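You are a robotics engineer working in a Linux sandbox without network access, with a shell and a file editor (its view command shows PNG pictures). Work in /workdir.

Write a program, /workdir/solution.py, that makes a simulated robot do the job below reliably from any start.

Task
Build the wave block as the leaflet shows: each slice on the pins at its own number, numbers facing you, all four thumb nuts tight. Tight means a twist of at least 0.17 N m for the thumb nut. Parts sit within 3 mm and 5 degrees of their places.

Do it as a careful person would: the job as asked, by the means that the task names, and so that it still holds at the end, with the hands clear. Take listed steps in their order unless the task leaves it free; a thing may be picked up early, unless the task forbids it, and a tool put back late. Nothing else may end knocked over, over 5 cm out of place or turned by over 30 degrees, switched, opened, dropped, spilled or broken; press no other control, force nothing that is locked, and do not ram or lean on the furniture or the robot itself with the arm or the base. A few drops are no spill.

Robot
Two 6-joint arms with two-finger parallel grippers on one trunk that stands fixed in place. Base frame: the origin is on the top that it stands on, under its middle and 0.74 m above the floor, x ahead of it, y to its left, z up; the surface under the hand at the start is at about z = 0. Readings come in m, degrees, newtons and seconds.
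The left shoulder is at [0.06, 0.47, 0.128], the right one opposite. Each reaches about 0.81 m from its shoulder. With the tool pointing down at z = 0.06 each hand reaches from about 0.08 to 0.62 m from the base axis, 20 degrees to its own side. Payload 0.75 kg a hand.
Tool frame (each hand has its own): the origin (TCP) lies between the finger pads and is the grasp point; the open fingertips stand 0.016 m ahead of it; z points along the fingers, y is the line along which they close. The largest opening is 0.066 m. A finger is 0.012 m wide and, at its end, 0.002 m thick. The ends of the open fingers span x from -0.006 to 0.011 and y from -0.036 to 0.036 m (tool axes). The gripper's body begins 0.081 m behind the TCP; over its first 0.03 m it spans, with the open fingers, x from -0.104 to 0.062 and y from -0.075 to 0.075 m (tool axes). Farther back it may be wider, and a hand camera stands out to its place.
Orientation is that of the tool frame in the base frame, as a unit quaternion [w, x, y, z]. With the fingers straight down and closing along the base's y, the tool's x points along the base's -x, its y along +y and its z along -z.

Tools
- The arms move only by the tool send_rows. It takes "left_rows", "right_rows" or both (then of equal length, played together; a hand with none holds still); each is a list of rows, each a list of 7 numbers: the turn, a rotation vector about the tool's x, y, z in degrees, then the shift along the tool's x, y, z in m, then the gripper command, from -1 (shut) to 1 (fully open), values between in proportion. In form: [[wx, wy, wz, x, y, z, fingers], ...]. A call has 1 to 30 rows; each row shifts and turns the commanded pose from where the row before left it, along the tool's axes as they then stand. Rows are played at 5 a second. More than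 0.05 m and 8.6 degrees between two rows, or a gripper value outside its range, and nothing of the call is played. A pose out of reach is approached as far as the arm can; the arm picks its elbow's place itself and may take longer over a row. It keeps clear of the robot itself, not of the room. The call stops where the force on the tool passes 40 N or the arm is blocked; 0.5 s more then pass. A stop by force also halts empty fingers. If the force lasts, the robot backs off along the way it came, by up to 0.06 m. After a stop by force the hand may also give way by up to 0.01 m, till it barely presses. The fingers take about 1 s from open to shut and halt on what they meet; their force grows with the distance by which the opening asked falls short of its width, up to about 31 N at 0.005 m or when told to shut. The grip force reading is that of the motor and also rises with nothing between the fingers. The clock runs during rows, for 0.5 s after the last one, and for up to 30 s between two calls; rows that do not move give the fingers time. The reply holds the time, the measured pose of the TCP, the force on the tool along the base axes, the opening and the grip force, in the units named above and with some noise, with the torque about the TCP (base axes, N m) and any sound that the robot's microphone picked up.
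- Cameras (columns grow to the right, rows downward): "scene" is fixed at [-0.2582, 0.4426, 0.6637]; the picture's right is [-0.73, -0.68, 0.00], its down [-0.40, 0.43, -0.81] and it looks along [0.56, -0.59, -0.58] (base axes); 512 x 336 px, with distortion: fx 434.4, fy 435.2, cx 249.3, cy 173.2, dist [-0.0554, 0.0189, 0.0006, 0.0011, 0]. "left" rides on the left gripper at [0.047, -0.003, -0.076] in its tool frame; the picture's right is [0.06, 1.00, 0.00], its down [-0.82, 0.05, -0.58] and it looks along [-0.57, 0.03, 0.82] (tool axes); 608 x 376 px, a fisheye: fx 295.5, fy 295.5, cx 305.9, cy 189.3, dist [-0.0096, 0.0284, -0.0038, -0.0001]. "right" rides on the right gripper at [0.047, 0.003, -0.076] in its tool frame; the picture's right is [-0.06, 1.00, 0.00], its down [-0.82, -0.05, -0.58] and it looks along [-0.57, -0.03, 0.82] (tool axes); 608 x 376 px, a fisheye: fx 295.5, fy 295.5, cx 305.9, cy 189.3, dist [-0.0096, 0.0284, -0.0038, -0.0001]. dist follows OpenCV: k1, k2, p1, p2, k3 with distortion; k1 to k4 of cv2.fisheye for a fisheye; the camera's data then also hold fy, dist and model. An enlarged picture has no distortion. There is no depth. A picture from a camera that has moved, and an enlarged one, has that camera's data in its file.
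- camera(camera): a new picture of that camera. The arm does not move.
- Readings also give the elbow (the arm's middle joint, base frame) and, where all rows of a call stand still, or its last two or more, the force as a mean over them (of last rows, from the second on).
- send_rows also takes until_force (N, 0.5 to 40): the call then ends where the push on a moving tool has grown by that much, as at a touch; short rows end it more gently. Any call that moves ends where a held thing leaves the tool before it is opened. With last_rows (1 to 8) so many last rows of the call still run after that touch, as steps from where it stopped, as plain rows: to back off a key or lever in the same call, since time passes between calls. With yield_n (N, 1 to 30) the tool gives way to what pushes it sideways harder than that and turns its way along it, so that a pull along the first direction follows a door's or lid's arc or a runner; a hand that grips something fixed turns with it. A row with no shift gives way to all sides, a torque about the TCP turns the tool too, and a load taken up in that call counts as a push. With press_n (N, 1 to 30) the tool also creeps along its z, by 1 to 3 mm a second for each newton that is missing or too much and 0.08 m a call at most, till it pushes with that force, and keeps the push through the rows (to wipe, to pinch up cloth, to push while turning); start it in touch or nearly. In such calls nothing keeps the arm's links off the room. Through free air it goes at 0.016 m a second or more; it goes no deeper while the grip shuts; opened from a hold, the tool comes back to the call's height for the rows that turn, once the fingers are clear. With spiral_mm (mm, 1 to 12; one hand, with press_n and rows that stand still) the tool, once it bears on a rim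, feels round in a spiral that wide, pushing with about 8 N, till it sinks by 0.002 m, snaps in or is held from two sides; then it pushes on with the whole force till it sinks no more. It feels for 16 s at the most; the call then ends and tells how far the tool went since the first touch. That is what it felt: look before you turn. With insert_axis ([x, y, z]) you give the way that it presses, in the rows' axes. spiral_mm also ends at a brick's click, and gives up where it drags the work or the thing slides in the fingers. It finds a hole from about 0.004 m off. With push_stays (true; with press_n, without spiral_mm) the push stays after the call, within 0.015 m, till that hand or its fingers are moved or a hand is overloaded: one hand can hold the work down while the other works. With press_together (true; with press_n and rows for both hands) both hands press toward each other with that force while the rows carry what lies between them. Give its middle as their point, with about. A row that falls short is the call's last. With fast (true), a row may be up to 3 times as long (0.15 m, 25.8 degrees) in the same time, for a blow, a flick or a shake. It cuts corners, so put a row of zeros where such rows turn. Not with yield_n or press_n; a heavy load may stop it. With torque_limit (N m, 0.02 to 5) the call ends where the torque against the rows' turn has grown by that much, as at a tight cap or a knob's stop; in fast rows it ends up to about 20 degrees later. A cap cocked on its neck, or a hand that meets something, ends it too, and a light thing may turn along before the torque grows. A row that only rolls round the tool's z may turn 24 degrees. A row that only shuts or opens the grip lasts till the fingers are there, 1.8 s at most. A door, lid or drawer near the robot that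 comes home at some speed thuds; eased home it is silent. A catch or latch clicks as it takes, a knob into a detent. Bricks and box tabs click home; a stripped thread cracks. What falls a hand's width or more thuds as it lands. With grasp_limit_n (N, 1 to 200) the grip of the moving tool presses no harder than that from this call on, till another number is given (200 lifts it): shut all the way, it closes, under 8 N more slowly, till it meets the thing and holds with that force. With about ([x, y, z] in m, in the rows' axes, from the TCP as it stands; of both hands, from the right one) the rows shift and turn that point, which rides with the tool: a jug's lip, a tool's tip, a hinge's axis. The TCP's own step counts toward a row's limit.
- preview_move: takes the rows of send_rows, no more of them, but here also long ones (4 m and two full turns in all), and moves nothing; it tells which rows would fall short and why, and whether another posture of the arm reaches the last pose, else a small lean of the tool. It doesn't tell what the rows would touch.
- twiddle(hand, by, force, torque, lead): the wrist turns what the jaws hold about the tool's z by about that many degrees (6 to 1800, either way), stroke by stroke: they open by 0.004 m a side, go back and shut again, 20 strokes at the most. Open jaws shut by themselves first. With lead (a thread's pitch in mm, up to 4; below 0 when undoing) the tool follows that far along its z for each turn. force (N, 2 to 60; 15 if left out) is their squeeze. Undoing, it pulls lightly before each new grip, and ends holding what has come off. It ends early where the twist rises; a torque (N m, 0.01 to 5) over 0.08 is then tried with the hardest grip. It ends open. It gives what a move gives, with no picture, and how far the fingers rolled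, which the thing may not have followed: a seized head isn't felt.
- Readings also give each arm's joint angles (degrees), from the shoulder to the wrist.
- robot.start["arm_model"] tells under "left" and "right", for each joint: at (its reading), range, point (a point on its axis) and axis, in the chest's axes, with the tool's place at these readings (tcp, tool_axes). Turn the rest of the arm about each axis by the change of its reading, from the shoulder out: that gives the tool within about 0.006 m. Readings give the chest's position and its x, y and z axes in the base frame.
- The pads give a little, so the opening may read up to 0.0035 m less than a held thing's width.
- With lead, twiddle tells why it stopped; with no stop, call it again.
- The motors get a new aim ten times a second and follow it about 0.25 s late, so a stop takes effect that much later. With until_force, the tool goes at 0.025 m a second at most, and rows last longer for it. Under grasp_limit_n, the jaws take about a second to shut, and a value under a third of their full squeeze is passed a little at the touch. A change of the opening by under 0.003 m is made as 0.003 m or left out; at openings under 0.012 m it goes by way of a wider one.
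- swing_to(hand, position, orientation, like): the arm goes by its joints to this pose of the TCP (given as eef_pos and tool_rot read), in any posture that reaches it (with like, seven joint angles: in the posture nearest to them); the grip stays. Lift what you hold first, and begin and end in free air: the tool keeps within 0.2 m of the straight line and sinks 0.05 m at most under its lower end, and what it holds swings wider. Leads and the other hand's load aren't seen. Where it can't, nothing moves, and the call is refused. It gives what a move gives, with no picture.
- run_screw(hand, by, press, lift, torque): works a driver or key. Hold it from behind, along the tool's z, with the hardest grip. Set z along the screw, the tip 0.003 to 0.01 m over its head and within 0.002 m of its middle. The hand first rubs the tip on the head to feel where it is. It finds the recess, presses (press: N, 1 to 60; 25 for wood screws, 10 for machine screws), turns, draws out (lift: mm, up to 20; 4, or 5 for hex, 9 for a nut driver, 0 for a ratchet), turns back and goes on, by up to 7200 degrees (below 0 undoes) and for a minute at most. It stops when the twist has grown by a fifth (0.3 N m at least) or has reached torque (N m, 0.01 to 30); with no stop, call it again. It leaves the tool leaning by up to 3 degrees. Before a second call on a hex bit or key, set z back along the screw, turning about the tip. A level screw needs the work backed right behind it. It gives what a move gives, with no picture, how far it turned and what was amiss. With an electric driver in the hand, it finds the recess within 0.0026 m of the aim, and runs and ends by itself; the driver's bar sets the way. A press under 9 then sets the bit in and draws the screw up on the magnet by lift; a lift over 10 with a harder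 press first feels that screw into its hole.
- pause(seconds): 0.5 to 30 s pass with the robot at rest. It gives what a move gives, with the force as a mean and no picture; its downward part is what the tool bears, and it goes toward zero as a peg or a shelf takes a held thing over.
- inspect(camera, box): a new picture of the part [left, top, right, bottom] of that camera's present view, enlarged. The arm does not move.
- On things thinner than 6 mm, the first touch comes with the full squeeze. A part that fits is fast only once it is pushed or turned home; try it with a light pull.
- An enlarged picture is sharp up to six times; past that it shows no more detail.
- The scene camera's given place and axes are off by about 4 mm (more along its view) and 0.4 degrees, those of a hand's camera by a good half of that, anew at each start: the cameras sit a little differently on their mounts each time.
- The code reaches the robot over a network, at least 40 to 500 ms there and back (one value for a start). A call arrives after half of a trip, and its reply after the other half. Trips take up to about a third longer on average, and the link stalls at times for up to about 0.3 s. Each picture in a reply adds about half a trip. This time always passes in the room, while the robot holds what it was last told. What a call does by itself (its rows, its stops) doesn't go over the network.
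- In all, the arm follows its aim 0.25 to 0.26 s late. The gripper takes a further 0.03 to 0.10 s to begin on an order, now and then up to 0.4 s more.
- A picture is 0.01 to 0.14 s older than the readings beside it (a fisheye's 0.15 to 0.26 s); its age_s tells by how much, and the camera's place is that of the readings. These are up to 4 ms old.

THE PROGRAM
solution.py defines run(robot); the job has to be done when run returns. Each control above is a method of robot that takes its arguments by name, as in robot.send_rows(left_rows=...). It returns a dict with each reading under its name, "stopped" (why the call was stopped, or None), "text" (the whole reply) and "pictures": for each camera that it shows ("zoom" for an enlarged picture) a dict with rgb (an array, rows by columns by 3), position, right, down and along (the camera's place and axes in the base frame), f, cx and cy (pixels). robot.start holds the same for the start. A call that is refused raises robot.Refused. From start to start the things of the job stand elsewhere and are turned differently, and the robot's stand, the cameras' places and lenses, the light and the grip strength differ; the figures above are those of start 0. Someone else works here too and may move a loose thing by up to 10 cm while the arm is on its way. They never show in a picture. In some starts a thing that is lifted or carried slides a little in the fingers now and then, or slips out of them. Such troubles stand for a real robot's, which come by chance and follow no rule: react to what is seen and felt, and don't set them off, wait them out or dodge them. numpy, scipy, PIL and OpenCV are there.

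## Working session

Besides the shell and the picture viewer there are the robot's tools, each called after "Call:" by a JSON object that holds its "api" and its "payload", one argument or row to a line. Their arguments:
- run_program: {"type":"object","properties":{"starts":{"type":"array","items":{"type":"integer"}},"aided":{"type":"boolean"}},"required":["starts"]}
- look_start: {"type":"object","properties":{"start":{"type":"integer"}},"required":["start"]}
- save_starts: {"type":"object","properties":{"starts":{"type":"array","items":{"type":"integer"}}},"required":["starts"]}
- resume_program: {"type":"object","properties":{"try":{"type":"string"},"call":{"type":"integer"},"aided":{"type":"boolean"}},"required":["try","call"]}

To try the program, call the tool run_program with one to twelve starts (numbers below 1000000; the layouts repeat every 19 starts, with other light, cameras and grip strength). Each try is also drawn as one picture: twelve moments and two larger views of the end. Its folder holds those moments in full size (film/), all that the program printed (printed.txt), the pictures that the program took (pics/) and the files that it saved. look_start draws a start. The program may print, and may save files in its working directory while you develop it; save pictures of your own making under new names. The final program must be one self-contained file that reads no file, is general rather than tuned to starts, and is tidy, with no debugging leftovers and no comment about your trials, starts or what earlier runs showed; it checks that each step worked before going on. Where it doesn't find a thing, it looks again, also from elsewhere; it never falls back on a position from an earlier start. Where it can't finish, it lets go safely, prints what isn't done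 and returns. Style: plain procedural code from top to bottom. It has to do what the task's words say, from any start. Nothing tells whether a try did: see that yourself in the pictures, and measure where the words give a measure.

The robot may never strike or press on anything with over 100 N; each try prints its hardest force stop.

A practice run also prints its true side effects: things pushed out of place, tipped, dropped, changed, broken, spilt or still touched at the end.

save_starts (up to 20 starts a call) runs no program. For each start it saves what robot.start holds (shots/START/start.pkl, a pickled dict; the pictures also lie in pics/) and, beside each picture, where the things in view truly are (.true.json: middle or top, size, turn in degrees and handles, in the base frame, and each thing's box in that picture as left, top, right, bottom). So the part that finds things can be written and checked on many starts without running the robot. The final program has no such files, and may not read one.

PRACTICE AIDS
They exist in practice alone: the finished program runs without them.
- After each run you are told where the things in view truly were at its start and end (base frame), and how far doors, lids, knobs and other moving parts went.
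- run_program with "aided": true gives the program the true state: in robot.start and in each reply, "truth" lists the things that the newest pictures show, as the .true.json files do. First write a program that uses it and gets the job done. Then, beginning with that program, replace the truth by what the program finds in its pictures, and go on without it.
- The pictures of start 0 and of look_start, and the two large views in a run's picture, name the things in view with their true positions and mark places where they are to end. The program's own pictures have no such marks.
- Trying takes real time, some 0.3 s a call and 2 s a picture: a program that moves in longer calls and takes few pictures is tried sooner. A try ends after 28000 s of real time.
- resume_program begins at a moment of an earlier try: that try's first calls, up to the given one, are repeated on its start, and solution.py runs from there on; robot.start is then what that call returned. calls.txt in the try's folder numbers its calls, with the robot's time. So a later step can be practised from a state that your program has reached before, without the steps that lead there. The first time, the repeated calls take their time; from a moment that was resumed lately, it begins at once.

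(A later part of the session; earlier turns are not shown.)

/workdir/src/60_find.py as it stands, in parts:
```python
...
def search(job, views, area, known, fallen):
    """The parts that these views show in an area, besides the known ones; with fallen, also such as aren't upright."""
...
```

```bash
cd /workdir; cat src/80_nuts.py src/85_recover.py src/89_job.py; cat mc.py
```

```text
# ---------------------------------------------------------------- the thumb nuts

def start_thread(job, hand, place, stroke, feel):
    """Set the held nut on its stud and give it a first turn; returns its seat's middle if it holds under a pull."""
    arm, goals = job["arms"][hand], meet_pins(job, [hand], place)
    if not goals:
        return None
    if feel or height_over(arm, goals[hand]) > ENTRY["nut"] + 0.0002:
        feel_down(job, hand, 6, 0.003)
        lead(job, {hand: held_pose(arm)}, -0.001, 0.003, free=False)
    before = held_pose(arm)
    if height_over(arm, goals[hand]) > ENTRY["nut"] + 0.003 or roll(job, hand, stroke, 0.0, 12) or not is_holding(arm):
        return None
    after = held_pose(arm)
    lead(job, {hand: after}, 0.007, 0.004, free=False)
    risen = held_pose(arm)[2, 3] - after[2, 3]
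    note('  pulled', risen*1000, (after[:3,3]-before[:3,3])*1000, (after[:3,3]-goals[hand][:3,3])*1000, arm['force'], arm['gap'])
    if risen > 0.002 and check_hold(job, hand, look(job, hand)):
        risen = height_over(arm, goals[hand]) - ENTRY["nut"] + 0.002
    return np.append((before + after)[:2, 3] / 2, goals[hand][2, 3]) if risen <= 0.002 and is_holding(arm) else None


def find_on_stud(job, hand, nut, place):
    """Look whether a nut that has left the fingers sits on its stud; returns its seat's middle if so."""
    job["arms"][hand]["held"] = None
    set_gap(job, [hand], NUT_GAP)
    rise(job, hand, 0.03)
    view = look(job, hand)
    goal = local_plate(job, view) @ place
    fit = fit_pose([view], nut["shape"], raised(goal, 0.005), spread((1, 1, 3), 1), bodies_of(resting(job), nut))
    shift = fit["pose"][:3, 3] - goal[:3, 3]
    note('  on stud', shift*1000, fit['support'], fit['count'])
    return goal[:3, 3] if fit["support"] > 0.55 and np.linalg.norm(shift[:2]) < 0.002 else None


def wind_back(job, hand, tool):
    """Open the fingers and bring them back to the start of the stroke, centred on the nut; returns whether they are."""
    arm = job["arms"][hand]
    joints = joints_for(arm, tool, -5.0)
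    roll(job, hand, joints[5] - arm["joints"][5], NUT_GAP, 24)
    if apart(arm["pose"], tool)[0] > 0.003 or not arm["aim known"]:
        settle(job, {hand: tool}, 0.0015, 1.0, 3)
        play(job, {hand: [joints, joints]})
    elif apart(arm["pose"], tool)[0] > 0.0016:
        play(job, {hand: [joints, joints]})
    note('  back', (arm['pose'][:3,3]-tool[:3,3])*1000, arm['joints'][5]-joints[5])
    return apart(arm["pose"], tool)[0] < 0.005


def try_twist(job, hand):
    """Grip the nut and turn it on in small steps till it is firm or the pads slip; returns the twist that it bore."""
    arm, twists, borne = job["arms"][hand], [0.0, 0.0], 0.0
    for _ in range(13):
        if roll(job, hand, 4, 0.0, 4, NUT_ON_PADS) or not is_holding(arm):
            break
        twists.append(arm["torque"][2])
        borne = max(borne, min(twists[-3:]), FIRM * (min(twists[-2:]) > FIRM))
        note('   twist', arm['joints'][5], arm['torque'], arm['force'], arm['gap']*1000, arm['pose'][:3,3]*1000)
        if borne >= FIRM or borne > TIGHT and twists[-1] < borne - 0.08:
            break
    return borne


def tighten(job, nut, snug):
    """Turn a nut on its thread, stroke by stroke, till it is tight, and take the hand off it."""
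    hand, tool, stroke = nut["turning"]
    arm, misses, proofs = job["arms"][hand], 0, 0
    for _ in range(3600 // stroke):
        if not wind_back(job, hand, tool @ frame((-NUT_ON_PADS * snug, 0, 0))):
            misses += 1
        elif snug:
            twist = try_twist(job, hand)
            snug, proofs = twist > SNUG, proofs + int(twist > TIGHT) + int(twist >= FIRM)
        else:
            snug = bool(roll(job, hand, stroke, 0.0, 12, torque_limit=SNUG))
            nut["turned"] += stroke
            note('  stroke', arm['joints'][5], arm['gap']*1000, (arm['pose'][:3,3]-tool[:3,3])*1000, arm['torque'][2])
        misses += arm["gap"] < 2 * NUT_RADIUS - 0.006
        if proofs >= 2 or misses >= 3:
            break
    nut["tight"] = proofs > 0
    roll(job, hand, -2, NUT_GAP, 24)
    rise(job, hand, 0.06)
    nut["doubtful"] = nut["turned"] < LEAST_TURN or not is_seated(job, look(job, hand), nut, nut["place"], 0.007)
    checkpoint(job, 'tightened')


def screw_on(job, hand, place):
    """Put the held nut on its stud and tighten it; returns whether it has taken its thread."""
    arm = job["arms"][hand]
    nut, middle = arm["held"], None
    _, tool, stroke = plan_strokes(job, arm, job["plate"] @ place, bodies_of(resting(job)))
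    if not stroke:
        return False
    place = frame(place[:3, 3], turn("z", yaw_of(inverse(job["plate"]) @ tool @ arm["hold"])))
    note('nut', hand, 'stroke', stroke, joints_for(arm, tool))
    for attempt in range(3):
        if carry_to(job, [hand], over_seat(job, nut, job["plate"] @ place), True):
            return False
        middle = start_thread(job, hand, place, stroke, attempt > 0)
        if middle is not None or not lift_off(job, [hand], place):
            break
    if middle is None and not is_holding(arm):
        middle = find_on_stud(job, hand, nut, place)
    if middle is None:
        return False
    arm["held"] = None
    tool = frame(middle + [0, 0, NUT_TOOL_HEIGHT], tool[:3, :3])
    nut.update(pose=job["plate"] @ place, place=place, turning=(hand, tool, stroke), turned=stroke)
    checkpoint(job, 'threaded')
    tighten(job, nut, False)
    return True


def go_over(job, nut):
    """Come back to a nut that is on its stud and try it once more, as its neighbours may have eased it."""
    hand, tool, stroke = nut["turning"]
    arm, middle = job["arms"][hand], tool @ frame(rotation=turn("z", stroke / 2))
    make_way_for(job, hand)
    arm["grip"] = grip_for(NUT_GAP + 0.004)
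    if travel(job, hand, raised(middle, NUT_HEIGHT + 0.004), careful=True):
        return
    settle(job, {hand: raised(middle, NUT_HEIGHT + 0.004)}, 0.0015, 1.0, 3)
    if not glide(job, {hand: middle}, 0.006, still=1):
        tighten(job, nut, True)


# ---------------------------------------------------------------- looking again

def viewpoints_for(job, point):
    """Up to four hands and clear poses that show a point on the table, from sides that differ."""
    target, bodies, skin, options = np.append(point[:2], 0.01), bodies_of(resting(job)), hand_skin(job, FULL_GAP), []
    for hand, arm in job["arms"].items():
        x, y, _ = target - arm["shoulder"]
        for yaw in math.degrees(math.atan2(y, x)) + np.arange(-90, 91, 30):
            for lean in (30, 15, 0, -15, -30, -45):
                tool = viewpoint(target, yaw, lean, 0.28)
                joints, eye = joints_for(arm, tool, 4.0), camera_at(arm, tool)["pose"][:3, 3]
                if (joints is not None and joints[2] > 30 and clearances(job, [tool], skin, bodies)[0][0] > TRAVEL_ROOM
                        and not hidden(target[None], eye, bodies_of(job["fixtures"][1:]) + job["room"])[0]):
                    cost = 0.3 * np.linalg.norm((eye - target)[:2]) + 0.15 * math.hypot(x, y)
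                    options.append((hand, tool, np.append(eye, 0.04 * tool[:2, 0]), cost))
    chosen = []
    for _ in range(min(4, len(options))):
        gains = [min([0.13] + [np.linalg.norm(eye - other[2]) for other in chosen]) - cost for *_, eye, cost in options]
        chosen.append(options[np.argmax(gains)])
    return sorted((option[:2] for option in chosen), key=lambda option: option[0])


def look_around(job, point):
    """Views of a place on the table from several sides."""
    views = []
    for hand, tool in viewpoints_for(job, point):
        make_way_for(job, hand)
        job["arms"][hand]["grip"] = 1.0
        if not travel(job, hand, tool):
            views.append(look(job, hand))
    return views


def search_again(job, point, views):
    """Check the parts that were around a point against new views, and find the ones that are missing."""
    for part in loose_parts(job):
        if np.linalg.norm(part["pose"][:2, 3] - point[:2]) < 0.15:
            others = [other for other in job["parts"] if other is not part and not other["doubtful"]]
            blockers, sigma = bodies_of(others + job["fixtures"]), level_spread(part["pose"], 3, 3)
            pose, support, fits = fit_in_views(job, views, part, at_rest(part), blockers, sigma)
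            note('  again', name_of(part), support, len(fits), (pose[:3,3]-part['pose'][:3,3])*1000)
            if support > 0.6 and not part["misread"]:
                part["pose"], part["doubtful"] = pose, False
            elif part["doubtful"] or len(fits) > 1 and support < GONE:
                forget(job, part)
    for reach, far in ((0.16, False), (0.3, True)):
        if any(lacking(job["parts"], kind) for kind in KIT):
            area = (point[0] - reach, point[0] + reach, point[1] - reach, point[1] + reach)
            found = search(job, masked(job, views, bodies_of(job["parts"])), area, job["parts"], True)
            note('search_again', point[:2], far, len(views), [(name_of(p), p['lie'], p['pose'][:2,3].round(3).tolist(), round(p['support'],2)) for p in found])
            job["parts"] += [dict(part, doubtful=far, misread=far) for part in found]
    clear_clutter(job, views)
    checkpoint(job, 'again')


def fit_below(job, views, part):
    """The pose at which a part has come to lie right under where it was, maybe aslant on pins or studs; or None."""
    blockers, reach = bodies_of(job["parts"] + job["fixtures"], part), np.abs(part["shape"]["skin"][:, 1]).max()
    guesses = [raised(levelled(part["pose"]), height) @ frame(rotation=turn("x", math.degrees(slope / reach)))
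               for height in np.arange(PLATE_HEIGHT, 0.056, 0.007) for slope in (0, -0.006, 0.006, -0.012, 0.012)]
    fits = [fit_in_views(job, views, part, guess, blockers, spread(4, 4)) for guess in guesses]
    pose, support, _ = max(fits, key=lambda fit: fit[1])
    note('  below', name_of(part), support, step_of(inverse(job['plate']) @ pose)/spread(1,1))
    return pose if support > 0.55 else None


def locate(job, part, place):
    """Look from several sides for a part that has left the fingers: on the place it was bound for, or elsewhere."""
    point, goal = part["pose"][:2, 3], None if place is None or part["kind"] == "nut" else job["plate"] @ place
    views = look_around(job, point)
    pose = fit_below(job, views, part) if goal is not None and np.linalg.norm(goal[:2, 3] - point) < 0.04 else None
    if pose is None:
        forget(job, part)
        search_again(job, point, views)
        clear_doubts(job)
        find_missing(job, [part["kind"]], point)
    elif np.linalg.norm(carry(pose, part["shape"]["skin"]) - carry(goal, part["shape"]["skin"]), axis=1).max() < 0.005:
        part.update(pose=goal, place=place)
    else:
        part.update(pose=pose, rest=pose)


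def find_missing(job, kinds, near):
    """Look closely at unexplained things, and then all over the table, till no part of these kinds is missing."""
    _, _, sizes, middles = cv2.connectedComponentsWithStats(np.uint8(job["standing"] > 0))
    patches = [middle[::-1] * CLUTTER_CELL + (WORK_AREA[0], WORK_AREA[2])
               for size, middle in zip(sizes[1:, cv2.CC_STAT_AREA], middles[1:]) if size < 600]
    places = [np.array([x, y]) for x in (0.1, 0.28, 0.46) for y in (-0.46, -0.28, -0.1, 0.08, 0.26)]
    patches, places = (sorted(points, key=lambda point: np.linalg.norm(point - near)) for points in (patches, places))
    note('missing', {k: lacking(job['parts'], k) for k in kinds}, np.array(patches))
    for point in patches[:4] + places:
        if not any(lacking(job["parts"], kind) for kind in kinds):
            return
        search_again(job, point, look_around(job, point))
        clear_doubts(job)


def clear_doubts(job):
    """Look again at each loose part that may not be where or what it is thought to be."""
    for _ in range(8):
        points = [part["pose"][:2, 3] for part in loose_parts(job) if part["doubtful"]]
        if points:
            search_again(job, points[0], look_around(job, points[0]))


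# ---------------------------------------------------------------- the job

def new_job(robot):
    arms = {hand: new_arm(robot.start, hand) for hand in HANDS}
    # The very tips may come nearer to what a part lies on than the rest of the hand may come to anything.
    fingers = np.minimum(skin_of(finger_solids(0.0)[2:], 0.007), [1, 1, FINGER_SECTIONS[0, 4] - 0.0025])
    job = {"robot": robot, "arms": arms, "shapes": kit_shapes(), "room": room_bodies(arms),
           "finger skin": fingers, "palm skin": skin_of([box(*limits) for limits in HAND_BOXES], 0.018),
           "plate": None, "parts": [], "fixtures": [], "views": [], "clutter": np.zeros((2, 2), np.float32)}
    take_readings(job, robot.start)
    for hand, arm in arms.items():
        arm["aim"] = aim_for(arm, arm["joints"])
        mount_camera(arm, robot.start["pictures"][hand])
    return job


def look_over(job, hand, distance):
    """Take pictures of the table all round this hand, and sight the plate in each that shows it."""
    make_way_for(job, hand)
    for x, y, yaw, lean in SURVEY[hand]:
        if not travel(job, hand, viewpoint((x, y, 0), yaw, lean, distance)):
            job["views"].append(look(job, hand))
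            sight_plate(job, job["views"][-1])


def survey(job):
    """Look over the table with both hands, learn the arms' errors from the plate and find the parts.

    Returns whether both hands have seen the plate.
    """
    for distance in (0.31, 0.36):
        for hand in ("right", "left"):
            if len(job["arms"][hand]["sightings"]) < 3:
                look_over(job, hand, distance)
    if not all(arm["sightings"] for arm in job["arms"].values()):
        return False
    for view in job["views"]:
        place_view(job["arms"][view["hand"]], view)
    for hand in HANDS:
        learn_table_tone(job, hand)
    leaflet = find_leaflet(job, job["views"])
    job["fixtures"] = [new_part(job, "plate", job["plate"])] + ([leaflet] if leaflet else [])
    job["parts"] = search(job, job["views"], WORK_AREA, [], False)
    map_clutter(job, job["views"])
    note('found', {k: KIT[k]-lacking(job['parts'],k) for k in KIT}, [len(a['sightings']) for a in job['arms'].values()])
    checkpoint(job, 'survey')
    return True


def give_back(job, hands, origin):
    """After a move has failed, set the part back where it was taken; returns whether the hands could do that."""
    arms = [job["arms"][hand] for hand in hands]
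    if not all(arm["held"] for arm in arms):
        return False
    note('FAILED', name_of(arms[0]['held']), [(arm['gap'], arm['pose'][:3,3].round(3).tolist()) for arm in arms])
    checkpoint(job, 'failed')
    for _ in range(3):
        set_gap(job, hands, 0.0)
        if not all(is_holding(arm) for arm in arms):
            break
        if put_down(job, hands, origin):
            return True
    note('LOST', name_of(arms[0]['held']), arms[0]['held']['pose'][:3,3], job['robot'].camera(camera='scene') and 0)
    let_go(job, hands, PICK_SLACK)
    return False


def carry_out(job, plan):
    """Make a planned move, and if it fails, find out where that has left the part."""
    part, hands, way = plan["part"], list(plan["grasps"]), plan["way"]
    if not pick(job, part, plan["grasps"], plan["slack"]):
        note('NOT PICKED', name_of(part), part['doubtful'])
        blame(job, plan, part["pose"])
        return
    origin, place = at_rest(part), inverse(job["plate"]) @ plan["goal"] if way == "seat" else None
    if way == "seat":
        done = screw_on(job, hands[0], place) if part["kind"] == "nut" else seat(job, hands, place)
    else:
        done = (slide if way == "slide" else put_down)(job, hands, plan["goal"])
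    if done and way == "tip":
        part["lie"] -= 1
        part["doubtful"] = part["misread"] = part["kind"] == "slice"
    elif not done:
        blame(job, plan, plan["goal"])
        if not give_back(job, hands, origin):
            part["pose"] = raised(part["pose"], min(0.0, origin[2, 3] + 0.03 - part["pose"][2, 3]))
            locate(job, part, place)


def blame(job, plan, pose):
    """Note that the plan's grasps have failed on the part at this pose, so that others are preferred from now on."""
    for hand, grasp in plan["grasps"].items():
        job["arms"][hand]["failures"].append(solve_joints(job["arms"][hand], pose @ grasp["pose"]))


def install(job, kind, index):
    """Fill a place on the plate with a part of its kind; returns whether that was done."""
    looked_again = False
    for _ in range(16):
        clear_doubts(job)
        if not parts_for(job, kind, index):
            find_missing(job, [kind], job["plate"][:2, 3])
        plan = plan_next(job, kind, index)
        if plan is not None:
            carry_out(job, plan)
        elif looked_again or not parts_for(job, kind, index):
            return False
        else:
            looked_again = True
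            for part in parts_for(job, kind, index):
                part["doubtful"] = part["misread"] = True
        if len(placed_parts(job, kind)) > index:
            checkpoint(job, '%s%d' % (kind, index))
            return True
    return False


def build(job):
    """Follow the leaflet as far as that goes: the slices by their numbers, the spacers, the bars and the nuts."""
    if not survey(job):
        print("The plate with the pins is not to be seen.")
        return
    find_missing(job, KIT, job["plate"][:2, 3])
    for kind, index in [(kind, index) for kind, count in KIT.items() for index in range(count)]:
        if not install(job, kind, index):
            break
    for again in (False, True, True):
        for nut in placed_parts(job, "nut"):
            if not (again and nut["tight"]):
                go_over(job, nut)


def clear_hands(job):
    """Set down what is still held, and take both hands away from the work."""
    holding = [hand for hand, arm in job["arms"].items() if arm["held"]]
    if holding:
        give_back(job, holding, job["arms"][holding[0]]["held"]["rest"])
    for hand, arm in job["arms"].items():
        if travel(job, hand, home_of(arm)):
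            rise(job, hand, 0.06)


def left_undone(job):
    missing = {kind: count - len(placed_parts(job, kind)) for kind, count in KIT.items()}
    nuts = placed_parts(job, "nut")
    return ([f"{count} of the {kind}s not in place" for kind, count in missing.items() if count]
            + ["a nut not tight" for nut in nuts if not nut["tight"]]
            + ["a nut perhaps not all the way down" for nut in nuts if nut["doubtful"]])


def run(robot):
    job = new_job(robot)
    try:
        build(job)
    except robot.Refused as refusal:
        print("The robot refused a call:", refusal)
    clear_hands(job)
    undone = left_undone(job)
    print("Not done: " + "; ".join(undone) + "." if undone else "The wave block is built and its four nuts are tight.")
# Monte Carlo: move the next part by 5-10 cm and see whether the planner gets it home.  args: kind shard nshards samples
exec(open('dev.py').read())
import copy,os
def note(*a): pass
kind,shard,ns,samples=sys.argv[1],int(sys.argv[2]),int(sys.argv[3]),int(sys.argv[4])
runs={}
for d in sorted(glob.glob('runs/02[124]_*')):
    if glob.glob(d+'/job_nut2_*'): runs[int(d.split('start')[1])%19]=d
def before(kind,i):
    order=[(k,j) for k,c in KIT.items() for j in range(c)]; n=order.index((kind,i))
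    return 'survey' if n==0 else '%s%d'%order[n-1]
def simulate(job,kind,i,log):
    for it in range(8):
        pl=plan_next(job,kind,i)
        if pl is None: return False
        p=pl['part']; log.append('%s:%s'%(p['kind'],pl['way']))
        p['pose']=pl['goal']
        if pl['way']=='seat': return True
    return False
if __name__=='__main__':
  n=bad=0
  for lay in sorted(runs)[shard::ns]:
    for i in range(KIT[kind]):
        base=pickle.load(open(glob.glob('%s/job_%s_*'%(runs[lay],before(kind,i)))[0],'rb')); base['room']=room_bodies(base['arms'])
        for a in base['arms'].values(): a['failures']=[]; a['held']=None; a['pose']=home_of(a); a['joints']=joints_for(a,a['pose'])
        for p in loose_parts(base): p['pose']=at_rest(p)
        rng=np.random.default_rng(lay*100+i)
        for s in range(samples):
            job=copy.deepcopy(base); ps=parts_for(job,kind,i)
            if not ps: continue
            p=ps[0]
            for t in range(200):
                a=rng.uniform(0,2*np.pi); r=rng.uniform(0.05,0.1); pose=frame((r*np.cos(a),r*np.sin(a),0))@p['pose']
                pts=carry(pose,p['shape']['skin']); pts=pts[pts[:,2]<0.02]
                if distances(pts,bodies_of(resting(job),p),0.05).min()<0.010: continue
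                if pts[:,0].min()<0.005 or pts[:,0].max()>0.70 or pts[:,1].min()<-0.6: continue
                if np.linalg.norm(pts[:,:2],axis=1).min()<0.065 or min(np.linalg.norm(pts[:,:2]-a_['shoulder'][:2],axis=1).min() for a_ in job['arms'].values())<0.1: continue
                if (sample(job['standing'],(pts[:,1::-1]-(WORK_AREA[2],WORK_AREA[0]))/CLUTTER_CELL,True)>0).any(): continue
                break
            else: continue
            p['pose']=pose; start=copy.deepcopy(job); log=[]; t0=time.time(); ok=simulate(job,kind,i,log); n+=1
            if not ok:
                bad+=1; g=sorted((round(distances(pts,bodies_of([o]),0.2).min()*1000),o['kind']) for o in resting(start) if not np.array_equal(o['pose'],pose))[:2]
                os.makedirs('mc',exist_ok=True); f='mc/%s_%d_%d_%d.pkl'%(kind,lay,i,s); pickle.dump((start,kind,i),open(f,'wb'))
                print(f,pose[:2,3].round(3).tolist(),round(yaw_of(pose)),g,log,round(time.time()-t0,1),flush=True)
  print(kind,'bad',bad,'of',n)
```

```bash
cd /workdir; cp -r src src_old6; cat > t56.py <<'E'
import glob,re,sys
import numpy as np
rows=[];prog=[]
for d in sorted(glob.glob('runs/02[124]_*')):
    L=open(d+'/notes.txt').read().split('\n')
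    seq=[]
    for l in L:
        if 'settle' in l:
            v=[np.array([float(x) for x in m.split()]) for m in re.findall(r'\[([-\d\. e]+)\]',l.replace(',',' '))]
            a=int(re.search(r'settle (\d+)',l).group(1))
            if a==0: seq=[]
            seq.append(max(np.linalg.norm(x) for x in v) if v else np.nan)
            if a>0 and seq[-2]>3.0: prog.append((seq[-1]/seq[-2],seq[-2],seq[-1],d,l[:90]))
        elif 'gripped' in l and seq:
            rows.append((seq[-1],seq[0],len(seq),d,l[:80])); seq=[]
rows.sort(reverse=True)
print(len(rows)); [print(r) for r in rows[:8]]
prog.sort(reverse=True); print(len(prog)); [print(np.round(r[:3],2),r[3:]) for r in prog[:25]]
E
python3 t56.py; grep -n "settle" runs/024_start170/notes.txt | head -3
```

```text
977
(np.float64(962.0), np.float64(961.0), 2, 'runs/024_start153', '[963] gripped a nut right 22.90 24.00 [ 0.25 -0.22 -0.8  -0.1   0.02  0.16]')
(np.float64(953.0), np.float64(950.0), 4, 'runs/022_start136', '[954] gripped a nut right 21.10 24.00 [ 0.55  0.15 -0.47 -0.12  0.08 -0.14]')
(np.float64(950.0), np.float64(949.0), 2, 'runs/024_start153', '[951] gripped a nut right 22.90 24.00 [ 0.29 -0.23 -0.36  0.07 -0.12  0.38]')
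(np.float64(939.0), np.float64(938.0), 2, 'runs/022_start136', '[940] gripped a nut right 21.40 24.00 [ 0.31 -0.47  1.19  0.18  0.06  0.04]')
(np.float64(924.0), np.float64(923.0), 2, 'runs/022_start136', '[925] gripped a nut left 21.40 24.00 [-0.36  1.1   0.67 -0.02  0.04 -0.09]')
(np.float64(924.0), np.float64(921.0), 4, 'runs/022_start123', '[925] gripped a nut right 21.40 24.00 [-0.11 -1.2   0.83 -0.02 -0.08  0.08]')
(np.float64(915.0), np.float64(914.0), 2, 'runs/022_start114', '[916] gripped a nut right 21.40 24.00 [ 0.97 -0.85 -0.36  0.24  0.11 -0.11]')
(np.float64(908.0), np.float64(907.0), 2, 'runs/022_start136', '[909] gripped a nut left 21.40 24.00 [ 0.06  0.88  0.44 -0.38 -0.    0.05]')
3273
[ 1.02 57.   58.  ] ('runs/022_start132', '[58]    settle 1 [-0.34 -0.47 -0.66] 0.24')
[ 1.02 60.   61.  ] ('runs/022_start132', '[61]    settle 1 [ 0.31  1.05 -0.66] 0.36')
[ 1.02 60.   61.  ] ('runs/021_start108', '[61]    settle 1 [0.5  0.52 0.68] 0.22')
[ 1.02 62.   63.  ] ('runs/024_start170', '[63]    settle 1 [-0.61 -1.07 -0.22] 0.30')
[ 1.02 62.   63.  ] ('runs/024_start167', '[63]    settle 1 [-0.34 -0.25  0.1 ] 0.30')
[ 1.02 62.   63.  ] ('runs/024_start166', '[63]    settle 1 [-0.02 -1.03 -0.06] 0.33')
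[ 1.02 62.   63.  ] ('runs/024_start164', '[63]    settle 1 [ 0.23 -0.6  -1.39] 0.09')
[ 1.02 62.   63.  ] ('runs/024_start162', '[63]    settle 1 [-0.45  0.34 -0.43] 0.31')
[ 1.02 62.   63.  ] ('runs/024_start160', '[63]    settle 1 [-0.09 -0.05  0.26] 0.13')
[ 1.02 62.   63.  ] ('runs/024_start159', '[63]    settle 1 [-0.89  0.34 -0.98] 0.38')
[ 1.02 62.   63.  ] ('runs/024_start157', '[63]    settle 1 [-0.31 -0.74 -0.74] 0.11')
[ 1.02 62.   63.  ] ('runs/024_start154', '[63]    settle 1 [-0.08 -0.75  0.66] 0.35')
[ 1.02 62.   63.  ] ('runs/024_start152', '[63]    settle 1 [-0.63  0.54 -0.91] 0.55')
[ 1.02 62.   63.  ] ('runs/022_start98', '[63]    settle 1 [ 0.13 -0.13  0.07] 0.23')
[ 1.02 62.   63.  ] ('runs/022_start142', '[63]    settle 1 [0.24 0.11 0.1 ] 0.19')
[ 1.02 62.   63.  ] ('runs/022_start139', '[63]    settle 1 [ 0.58  0.29 -0.  ] 0.27')
[ 1.02 62.   63.  ] ('runs/022_start137', '[63]    settle 1 [ 0.79 -0.36  0.46] 0.31')
[ 1.02 62.   63.  ] ('runs/022_start136', '[63]    settle 1 [-0.34  1.31  0.29] 0.31')
[ 1.02 62.   63.  ] ('runs/022_start134', '[63]    settle 1 [-0.86 -0.51 -1.11] 0.30')
[ 1.02 62.   63.  ] ('runs/022_start131', '[63]    settle 1 [-0.11 -0.74 -0.43] 0.30')
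[ 1.02 62.   63.  ] ('runs/022_start130', '[63]    settle 1 [ 0.3   0.06 -0.32] 0.15')
[ 1.02 62.   63.  ] ('runs/022_start123', '[63]    settle 1 [ 0.7   0.24 -0.17] 0.30')
[ 1.02 62.   63.  ] ('runs/022_start114', '[63]    settle 1 [-0.14  0.28 -0.62] 0.10')
[ 1.02 62.   63.  ] ('runs/021_start98', '[63]    settle 1 [ 0.23 -0.32 -0.36] 0.18')
[ 1.02 62.   63.  ] ('runs/021_start97', '[63]    settle 1 [0.35 0.3  0.3 ] 0.21')
15:[60]    settle 0 [0.07 0.98 0.2 ] 0.29
17:[62]    settle 0 [ 0.83 -0.55  1.65] 0.40
18:[63]    settle 1 [-0.61 -1.07 -0.22] 0.30
```

```bash
cd /workdir; cat mc_spacer.txt mc_bar.txt | cut -c1-170; ls mc | wc -l
```

```text
mc/spacer_0_1_7.pkl [0.423, -0.241] 173 [(11, 'leaflet'), (37, 'bar')] ['bar:table', 'bar:table', 'bar:table', 'bar:table', 'bar:table', 'bar:table', 'bar:table', 'bar:ta
mc/spacer_1_1_6.pkl [0.496, -0.132] 8 [(16, 'leaflet'), (71, 'bar')] [] 0.2
mc/spacer_2_1_1.pkl [0.482, -0.188] -1 [(18, 'leaflet'), (39, 'bar')] ['bar:table'] 3.6
mc/spacer_2_1_3.pkl [0.483, -0.181] -1 [(17, 'leaflet'), (41, 'bar')] ['bar:table'] 3.6
mc/spacer_4_1_2.pkl [0.456, -0.159] 1 [(12, 'bar'), (48, 'leaflet')] [] 0.3
mc/spacer_4_1_6.pkl [0.491, -0.2] 1 [(18, 'leaflet'), (47, 'bar')] ['bar:table'] 3.2
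mc/spacer_4_1_7.pkl [0.495, -0.196] 1 [(14, 'leaflet'), (51, 'bar')] ['bar:table'] 3.3
mc/spacer_10_1_0.pkl [0.493, -0.204] 0 [(20, 'leaflet'), (64, 'bar')] [] 0.2
mc/spacer_10_1_1.pkl [0.491, -0.241] 0 [(22, 'leaflet'), (64, 'bar')] [] 0.2
mc/spacer_10_1_7.pkl [0.503, -0.221] 0 [(11, 'leaflet'), (75, 'bar')] [] 0.2
mc/spacer_11_1_1.pkl [0.475, -0.342] 0 [(16, 'leaflet'), (29, 'bar')] ['bar:table'] 3.0
mc/spacer_11_1_4.pkl [0.473, -0.331] 0 [(19, 'leaflet'), (27, 'bar')] ['bar:table'] 3.3
mc/spacer_11_1_7.pkl [0.485, -0.203] 0 [(16, 'leaflet'), (52, 'bar')] ['bar:table'] 3.3
spacer bad 13 of 304
mc/bar_0_1_0.pkl [0.423, -0.074] 0 [(14, 'leaflet'), (142, 'plate')] [] 0.2
mc/bar_4_1_1.pkl [0.494, -0.196] 179 [(14, 'leaflet'), (160, 'plate')] [] 0.1
mc/bar_5_1_0.pkl [0.506, -0.238] 2 [(12, 'leaflet'), (169, 'plate')] [] 0.1
16
```

```bash
cd /workdir; sed -i 's/l.replace(.,.,. .))\]/l[l.find("settle"):].replace(","," "))]/' t56.py; python3 t56.py | cut -c1-190
```

```text
977
(np.float64(10.38488805909818), np.float64(10.389350316550116), 4, 'runs/024_start170', '[432] gripped a bar left 21.50 14.00 [ 3.64 -1.59  9.96  0.32  1.09  0.02]')
(np.float64(6.448131512306491), np.float64(4.158858016330925), 4, 'runs/024_start157', '[209] gripped slice 6 right 42.80 44.00 [ 3.39 -1.6   4.75  0.24  0.74  0.  ]')
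(np.float64(3.734836007109281), np.float64(11.294998893315572), 4, 'runs/022_start137', '[336] gripped slice 11 right 42.80 44.00 [ 2.69  1.06  2.67 -0.02  0.24  0.16]')
(np.float64(3.455922452833686), np.float64(4.489465447021504), 4, 'runs/021_start119', '[347] gripped slice 11 right 42.90 44.00 [-3.91 -0.89 -2.25 -0.09 -0.46 -0.08]')
(np.float64(2.7560297531049986), np.float64(5.2879107405477255), 4, 'runs/022_start98', '[409] gripped a bar right 13.60 14.00 [ 0.91 -0.85  2.62 -0.05  0.34  0.14]')
(np.float64(2.6229372848011443), np.float64(1.647331174961489), 4, 'runs/021_start105', '[418] gripped a spacer right 20.90 21.80 [ 0.13  0.23  1.54 -0.3   0.27 -0.29]')
(np.float64(2.57079754162011), np.float64(3.105897615827025), 4, 'runs/024_start165', '[321] gripped slice 11 right 43.00 44.00 [-1.99  0.14 -1.65 -0.2  -0.12 -0.09]')
(np.float64(2.443562972382746), np.float64(4.4730526489188565), 4, 'runs/021_start118', '[454] gripped a bar left 13.90 14.00 [-1.26  1.03 -2.05  0.1   0.01  0.17]')
1449
[ 3.5   3.24 11.33] ('runs/024_start160', '[293]    settle 1 [ 1.21 -0.57 11.25] 0.85')
[ 3.15  3.74 11.78] ('runs/021_start102', '[130]    settle 2 [ 1.17 -0.28 11.72] 0.55')
[2.78 3.5  9.74] ('runs/021_start102', '[897]    settle 1 [ 2.15 -1.55  9.37] 1.13')
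[2.37 4.03 9.54] ('runs/021_start123', '[697]    settle 1 [-2.83 -2.59 -8.74] 1.64')
[ 2.22 10.07 22.41] ('runs/022_start142', '[949]    settle 1 [18.09  5.47 12.04] 2.88')
[1.64 3.5  5.74] ('runs/022_start144', '[898]    settle 1 [ 0.04 -0.96  5.66] 0.49')
[1.45 4.6  6.67] ('runs/024_start157', '[200]    settle 1 [1.52 2.01 6.18] 0.97')
[1.45 3.03 4.4 ] ('runs/024_start166', '[513]    settle 1 [ 0.21  1.03 -4.27] 0.97')
[1.45 4.13 5.97] ('runs/022_start144', '[889]    settle 1 [-0.61  0.94 -5.86] 0.63')
[1.42 3.19 4.52] ('runs/024_start166', '[697]    settle 1 [-0.64  0.96 -4.37] 1.03')
[1.34 3.05 4.08] ('runs/021_start119', '[345]    settle 2 [0.12 1.3  3.87] 0.46')
[1.32 7.18 9.49] ('runs/024_start159', '[677]    settle 1 [ 6.05  5.07 -5.26] 1.27')
[ 1.26  9.16 11.57] ('runs/022_start98', '[91]    settle 4 [ 0.96 -0.56 11.52] 1.58')
[1.26 3.   3.78] ('runs/024_start153', '[716]    settle 1 [ 0.27  0.75 -3.69] 1.24')
[1.19 3.03 3.61] ('runs/022_start130', '[948]    settle 1 [ 1.3  -0.46  3.34] 0.80')
[1.18 3.33 3.93] ('runs/021_start111', '[197]    settle 1 [-0.44 -2.14 -3.27] 0.74')
[1.17 3.03 3.53] ('runs/022_start123', '[1086]    settle 2 [ 1.01 -0.26  3.37] 0.22')
[1.16 3.21 3.74] ('runs/021_start102', '[129]    settle 1 [-0.25 -0.55 -3.69] 0.18')
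[1.15 3.34 3.84] ('runs/022_start137', '[1033]    settle 1 [-0.96  1.19  3.52] 0.42')
[1.14 3.9  4.44] ('runs/022_start137', '[137]    settle 2 [ 1.38 -1.02  4.1 ] 0.56')
[1.11 4.95 5.49] ('runs/024_start159', '[720]    settle 2 [ 1.3  -1.61  5.09] 0.77')
[1.1  3.18 3.51] ('runs/022_start137', '[582]    settle 3 [0.29 0.61 3.44] 0.30')
[1.1  4.36 4.81] ('runs/022_start136', '[244]    settle 1 [-1.17 -0.76  4.6 ] 0.45')
[1.09 3.14 3.42] ('runs/021_start119', '[540]    settle 1 [-3.27  0.58 -0.82] 0.37')
[1.08 4.57 4.94] ('runs/021_start111', '[954]    settle 1 [1.04 3.32 3.51] 0.72')
```

```bash
cd /workdir; f(){ grep -n -B$3 -A$4 "^\[$2\] *settle" runs/$1/notes.txt | cut -c1-170; echo; }; f 024_start160 293 3 4; f 021_start102 130 5 4; f 022_start142 949 4 5; f 022_start98 91 7 4; f 024_start157 200 4 14
```

```text
259-[291]   refit slice 11 [ 0.17 -1.3   1.02] 0.02 0.79 180 180
260-[291]   number 11 0.95 best 11 0 [0.48 0.95]
261-[292]    settle 0 [ 2.27  2.24 -0.58] 0.30
262:[293]    settle 1 [ 1.21 -0.57 11.25] 0.85
263-[294]    settle 2 [ 1.33 -0.78  7.83] 0.77
264-[295]    settle 3 [ 1.52 -0.58  7.9 ] 0.72
265-[296]    settle 4 [ 0.37 -1.43 -2.03] 0.42
266-[298]   refit slice 11 [0.39 0.21 1.79] 0.16 0.70 149 179

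79-[127]   refit slice 11 [-0.35 -0.25 -0.9 ] 0.38 0.75 176 213
80-[127]   refit slice 4 [ 0.15  1.2  -0.81] 2.95 0.78 178 178
81-[127]   number 4 0.79 best 4 0 [0.14 0.79]
82-[128]    settle 0 [-1.04  0.65 -2.97] 0.19
83-[129]    settle 1 [-0.25 -0.55 -3.69] 0.18
84:[130]    settle 2 [ 1.17 -0.28 11.72] 0.55
85-[131]    settle 3 [1.07 0.23 3.71] 0.18
86-[132]    settle 4 [ 1.35  0.15 -1.49] 0.11
87-[134]   refit slice 4 [-0.04 -0.18 -1.14] 0.13 0.70 156 177
88-[134]    settle 0 [-0.51  0.66  1.63] 0.27

898-[945]    settle 2 [-8.81 -2.01 -5.24] 1.60
899-[946]    settle 3 [-8.8  -2.09 -4.64] 1.43
900-[947]   back [-8.91 -2.19 -4.16] 0.08
901-[948]    settle 0 [-8.91 -2.19 -4.16] 1.21
902:[949]    settle 1 [18.09  5.47 12.04] 2.88
903-[950]    settle 2 [12.63  4.99  5.98] 1.92
904-[951]    settle 3 [4.96 1.23 0.86] 0.75
905-[952]   back [ 3.49 -0.35  0.79] -0.09
906-[953]    twist -55.61 [0.16 0.01 0.14] [ 1.  -3.6 -0.2] 22.30 [309.91   4.46  65.97]
907-[954]    twist -51.19 [0.17 0.06 0.04] [ 0.6 -4.6 -0.7] 22.00 [309.6    4.33  65.96]

41-[84]    settle 0 [-1.59 -0.58  2.09] 0.30
42-[85]    settle 1 [0.19 0.34 0.27] 0.34
43-[86] gripped slice 2 left 43.00 44.00 [ 0.9   0.54 -0.09 -0.05 -0.02  0.18]
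44-[87]    settle 0 [0.38 0.06 2.04] 0.76
45-[88]    settle 1 [ 0.2   0.28 -2.8 ] 0.61
46-[89]    settle 2 [ 0.63  1.02 10.04] 0.96
47-[90]    settle 3 [0.51 0.13 9.14] 1.07
48:[91]    settle 4 [ 0.96 -0.56 11.52] 1.58
49-[93]   hold [-0.29 -0.06 -0.63 -0.23 -0.57 -0.1 ] 0.72 104 [0 0 0]
50-[93]   plate [-1.19  0.25 -0.38 -0.05 -0.01 -0.05] 0.65 106
51-[94]   off [  0.12   2.15 -12.82  -0.22  -0.64   0.2 ]
52-[95]   off [  0.19   1.93 -12.94  -0.14  -0.23   0.22]

157-[198]   refit a nut [0.81 1.02 0.37] 0.02 0.80 87 86
158-[198]   refit slice 6 [-1.69  2.79 -0.21] -0.48 0.71 165 165
159-[198]   number 6 0.86 best 6 0 [0.47 0.86]
160-[199]    settle 0 [2.51 2.99 2.43] 0.56
161:[200]    settle 1 [1.52 2.01 6.18] 0.97
162-[201]    settle 2 [-0.67  0.22 -2.94] 0.52
163-[202]    settle 3 [ 1.1  -0.68  2.83] 0.41
164-[203]    settle 4 [2.02 1.61 1.31] 0.46
165-[205]   refit slice 6 [-0.47 -0.13 -0.93] 0.07 0.72 154 165
166-[205]    settle 0 [-0.86 -0.27  4.06] 0.22
167-[206]    settle 1 [-1.06 -0.37 -1.04] 0.41
168-[207]    settle 2 [-1.05 -0.46 -1.25] 0.11
169-[208]    settle 3 [-0.64  2.22  6.02] 0.40
170-[209] gripped slice 6 right 42.80 44.00 [ 3.39 -1.6   4.75  0.24  0.74  0.  ]
171-[210]    settle 0 [-0.6  -3.11 -4.27] 0.90
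172-[211]    settle 1 [-0.6  -3.12 -4.18] 0.75
173-[212]    settle 2 [-1.   -0.51 -1.79] 0.35
174-[213]    settle 3 [-0.49  0.18 -0.91] 0.28
175-[215]   hold [-0.09  0.    0.25  0.59  0.85 -0.27] 0.76 132 [0 0 0]
```

```bash
cd /workdir; cat t33.py; python3 t33.py runs/024_start160 291 295 right | cut -c1-220;  python3 t33.py runs/022_start142 946 952 right | cut -c1-220
```

```text
exec(open('dev.py').read())
L=pickle.load(open(sys.argv[1]+'/log.pkl','rb')); a,b=int(sys.argv[2]),int(sys.argv[3]); h=sys.argv[4]
for i in range(a-1,b):
    e=L['log'][i]; r=e.get('reply',{})
    if 'left_eef_pos' in r and h+'_rows' in e['args']:
        rows=np.array(e['args'][h+'_rows']); s=rows.sum(0)
        print(i+1,r['t'],len(rows),'cmd',s[:3].round(1),(s[3:6]*1000).round(1),'g%.2f'%rows[-1,6],{k:v for k,v in e['args'].items() if 'rows' not in k and 'axis' not in k},'->',np.array(r[h+'_eef_pos'])*1000,np.array(r[h+'_wrist_force']),np.array(r[h+'_torque']),'%.1f'%(r[h+'_finger_gap']*1000),r[h+'_grasp_force'], (r['stopped'] or '')[:30])
    else: print(i+1,e['call'])
291 camera
292 send_rows
293 send_rows
294 send_rows
295 send_rows
946 send_rows
947 send_rows
948 send_rows
949 send_rows
950 send_rows
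951 send_rows
952 send_rows
```

```bash
cd /workdir; python3 t33.py runs/024_start160 291 298 left | cut -c1-220;  python3 t33.py runs/022_start142 940 952 left | cut -c1-220; python3 t33.py runs/022_start98 86 99 left | cut -c1-220; sed -n 885,900p runs/022_start142/notes.txt | cut -c1-160
```

```text
291 camera
292 486.9 4 cmd [-0.4  0.7 -0.5] [-6.3 -0.9 -1.9] g0.76 {} -> [462.1  15.4 122.1] [-10.8  12.1  -4.4] [-0.21 -0.14 -0.02] 57.7 0.2 
293 488.1 2 cmd [-0.  -1.6 -0. ] [ -4.2  -1.8 -14.6] g0.76 {} -> [461.1  12.5 133.9] [ 4.1 -5.1  3.1] [0.21 0.12 0.02] 57.7 0.1 
294 489.1 2 cmd [-0.7 -0.7  0.5] [-0.9  0.9 -8.7] g0.76 {} -> [461.2  12.3 130.5] [ 8.1 -8.8  2.5] [0.12 0.16 0.02] 57.7 0.1 
295 490.3 2 cmd [-0.1 -0.1 -0.4] [0.  0.1 1.4] g0.76 {} -> [461.4  12.5 130.6] [ 4.8 -5.2  1.2] [ 0.08  0.11 -0.04] 57.7 0.1 
296 491.4 2 cmd [ 0.3 -0.3 -0.2] [-0.5 -0.5  0.6] g0.76 {} -> [460.2  11.7 120.6] [ 11.9 -13.    2. ] [ 0.13  0.15 -0.02] 57.7 0.1 
297 493.3 6 cmd [0.8 2.7 1.1] [ 27.1  -5.9 103.5] g0.76 {} -> [460.3  13.8  39.4] [ 1.7 -1.6  2.5] [0.14 0.19 0.02] 57.7 0.1 
298 camera
940 1523.5 4 cmd [0.6 2.9 0.7] [ 2.9 -4.6 63.4] g0.06 {} -> [309.1   4.1  80.1] [ 1.3 -2.6  2.5] [0.15 0.07 0.03] 34.6 0.1 
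941 1524.5 2 cmd [-0.2 -2.6 -0.2] [ -2.2   0.  -25.6] g0.06 {} -> [308.2   4.5  83.2] [  5.2 -11.8   0.6] [0.17 0.07 0.03] 34.6 0.1 
942 1526.0 5 cmd [0.3 2.7 0.4] [ 3.  -2.1 44.8] g0.06 {} -> [308.6   3.8  60.9] [ 0.1 -2.4  3.5] [ 0.15  0.08 -0.01] 34.6 0.0 
943 1527.4 4 cmd [  0.    0.  -67.6] [0. 0. 0.] g-0.06 {} -> [299.9   2.7  56.7] [-3.7 -0.8  4.5] [ 0.02  0.08 -0.14] 30.6 0.0 
944 1528.4 2 cmd [ 2.2 -1.5 -0.4] [ -4.5   0.6 -23.3] g-0.06 {} -> [299.8   2.6  56.4] [  0.6 -13.2  -2.9] [ 0.23  0.17 -0.12] 30.6 0.1 
945 1529.4 2 cmd [ 0.5 -0.7 -0.5] [-5.1  0.6 -3.9] g-0.06 {} -> [299.8   2.6  56.8] [-2.2 -9.5 -5.1] [ 0.21  0.12 -0.14] 30.6 0.1 
946 1530.4 2 cmd [ 0.1 -0.5 -0.5] [-4.   2.1 -1.6] g-0.06 {} -> [299.8   2.5  57.4] [ -3.3 -13.1  -5.1] [ 0.21  0.26 -0.18] 30.6 0.3 
947 1531.4 2 cmd [-0.7  0.2 -0.1] [-1.6  0.9  7.4] g-0.06 {} -> [299.7   2.4  57.9] [-7.3 -7.4 -1.8] [ 0.38  0.22 -0.2 ] 31.0 0.5 
948 1532.3 2 cmd [ 0.   0.  -0.1] [0. 0. 0.] g-0.06 {} -> [299.7   2.4  57.9] [-7.8 -7.2 -2.6] [ 0.37  0.2  -0.15] 31.0 0.6 
949 1533.3 2 cmd [ 1.6 -1.5 -0.7] [ -9.1  -0.1 -15.3] g-0.06 {} -> [326.8   9.8  74.5] [ 0.2 -1.9 -2.8] [0.13 0.13 0.02] 30.6 0.0 
950 1534.5 3 cmd [-3.3  3.   1.6] [17.   2.7 31.8] g-0.06 {} -> [321.3   9.4  68.3] [ 1.8 -2.1  3.8] [0.14 0.02 0.05] 31.0 0.8 
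951 1535.7 3 cmd [0.4 0.2 0.6] [ 3.4 -5.4 -1.4] g-0.06 {} -> [313.6   5.7  63.1] [-5.9 10.6 -1.8] [-0.11 -0.12  0.01] 30.6 0.2 
952 1536.8 2 cmd [ 0.8 -0.5 -0. ] [ 0.2  0.5 -8.9] g-0.06 {} -> [312.1   4.1  63. ] [ 1.5 -2.7 -0.9] [-0.09 -0.02 -0.01] 30.6 0.1 
86 161.0 1 cmd [0. 0. 0.] [0. 0. 0.] g-1.00 {} -> [259.2 201.5  44.6] [-2.4  2.7  2.5] [ 0.03  0.06 -0.04] 43.0 26.6 
87 165.3 17 cmd [ 0.   0.3 -8.4] [ 245.1  -26.4 -130.4] g-1.00 {} -> [268.2 -42.8 175.2] [-3.9  8.9 -3.3] [-0.22 -0.04 -0.01] 43.0 26.3 
88 166.5 2 cmd [-0.1 -0.4  0.6] [-0.6 -0.5  2. ] g-1.00 {} -> [268.1 -42.6 170.4] [ 1.5 -4.5  2.3] [0.21 0.11 0.  ] 43.0 26.1 
89 167.8 2 cmd [1.  2.4 0.2] [ -2.    1.2 -23.4] g-1.00 {} -> [268.5 -41.8 183.2] [ 0.3  1.7 -2.6] [-0.09 -0.07  0.03] 43.0 25.8 
90 169.1 2 cmd [-0.1  0.1 -0.1] [1.4 1.1 1.7] g-1.00 {} -> [268.4 -42.7 182.3] [-1.5  2.2 -3.2] [-0.11 -0.06 -0.02] 43.0 25.9 
91 170.3 2 cmd [-0.1  0.2  0. ] [ 0.6 -0.7  1.1] g-1.00 {} -> [268.9 -43.4 184.7] [ 0.6  1.2 -2.2] [-0.07 -0.05  0.02] 43.0 26.6 
92 172.4 6 cmd [-0.6 -1.4 -0.5] [10.3 -5.8 98.4] g-1.00 {} -> [271.5 -56.4  74.4] [  8.  -17.4   1.4] [ 0.19  0.12 -0.06] 43.0 25.6 
93 camera
94 174.5 3 cmd [ 0.6 -0.1 -0.5] [-4.1 -3.2  0.1] g-1.00 {} -> [271.7 -54.   74.1] [  5.5 -14.   -0.1] [0.04 0.04 0.  ] 43.0 25.7 
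95 175.7 2 cmd [-0.1  0.4  0. ] [-0.  -0.6  1. ] g-1.00 {} -> [271.9 -54.   74.2] [  7.2 -18.2   1.5] [ 0.22  0.06 -0.03] 43.0 25.8 
96 177.2 3 cmd [-0.1 -0.6 -0.1] [-0.8 -0.5 15.2] g-1.00 {} -> [274.2 -53.3  69.9] [  3.8 -11.2   1.9] [0.21 0.07 0.  ] 43.0 26.2 
97 178.7 3 cmd [-0.5 -1.3  0. ] [-2.1  1.2 26.2] g-1.00 {} -> [273.9 -52.9  61.2] [-0.1  0.8  8.9] [ 0.03  0.35 -0.06] 43.0 25.7 
98 camera
99 180.8 1 cmd [0. 0. 0.] [0. 0. 0.] g0.52 {} -> [273.9 -52.3  57.2] [ 1.7 -0.7  2.5] [0.1  0.05 0.05] 50.0 0.1 
[930]    twist -91.77 [-0.09  0.06  0.24] [-0.9  1.3  1.8] 21.20 [ 305.6  -293.34   66.08]
[931]    twist -88.38 [0.   0.02 0.41] [-0.5 -0.4  2.6] 21.20 [ 305.66 -293.26   65.98]
[932]    twist -84.33 [ 0.17 -0.09  0.43] [-0.7 -2.2  4.7] 21.60 [ 305.84 -293.45   65.97]
[935]   plate [ 0.74 -1.73  0.    0.   -0.15 -0.  ] 0.58 484
[935]   seated a nut [-0.09  0.19 -0.19 -0.7   0.43 -0.05] 0.72 80
[935] checkpoint tightened
[937]    settle 0 [ 2.67  0.69 -6.42] 0.66
[938]    settle 1 [ 2.05  0.33 -2.39] 0.25
[939]    settle 2 [ 1.54  0.72 -0.09] 0.24
[940]    settle 0 [ 0.81  0.41 -2.1 ] 0.21
[941]    settle 1 [-0.1   0.82  1.01] 0.29
[943]    settle 0 [-8.72 -1.9  -5.35] 2.13
[944]    settle 1 [-8.81 -2.01 -5.64] 1.60
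[945]    settle 2 [-8.81 -2.01 -5.24] 1.60
[946]    settle 3 [-8.8  -2.09 -4.64] 1.43
[947]   back [-8.91 -2.19 -4.16] 0.08
```

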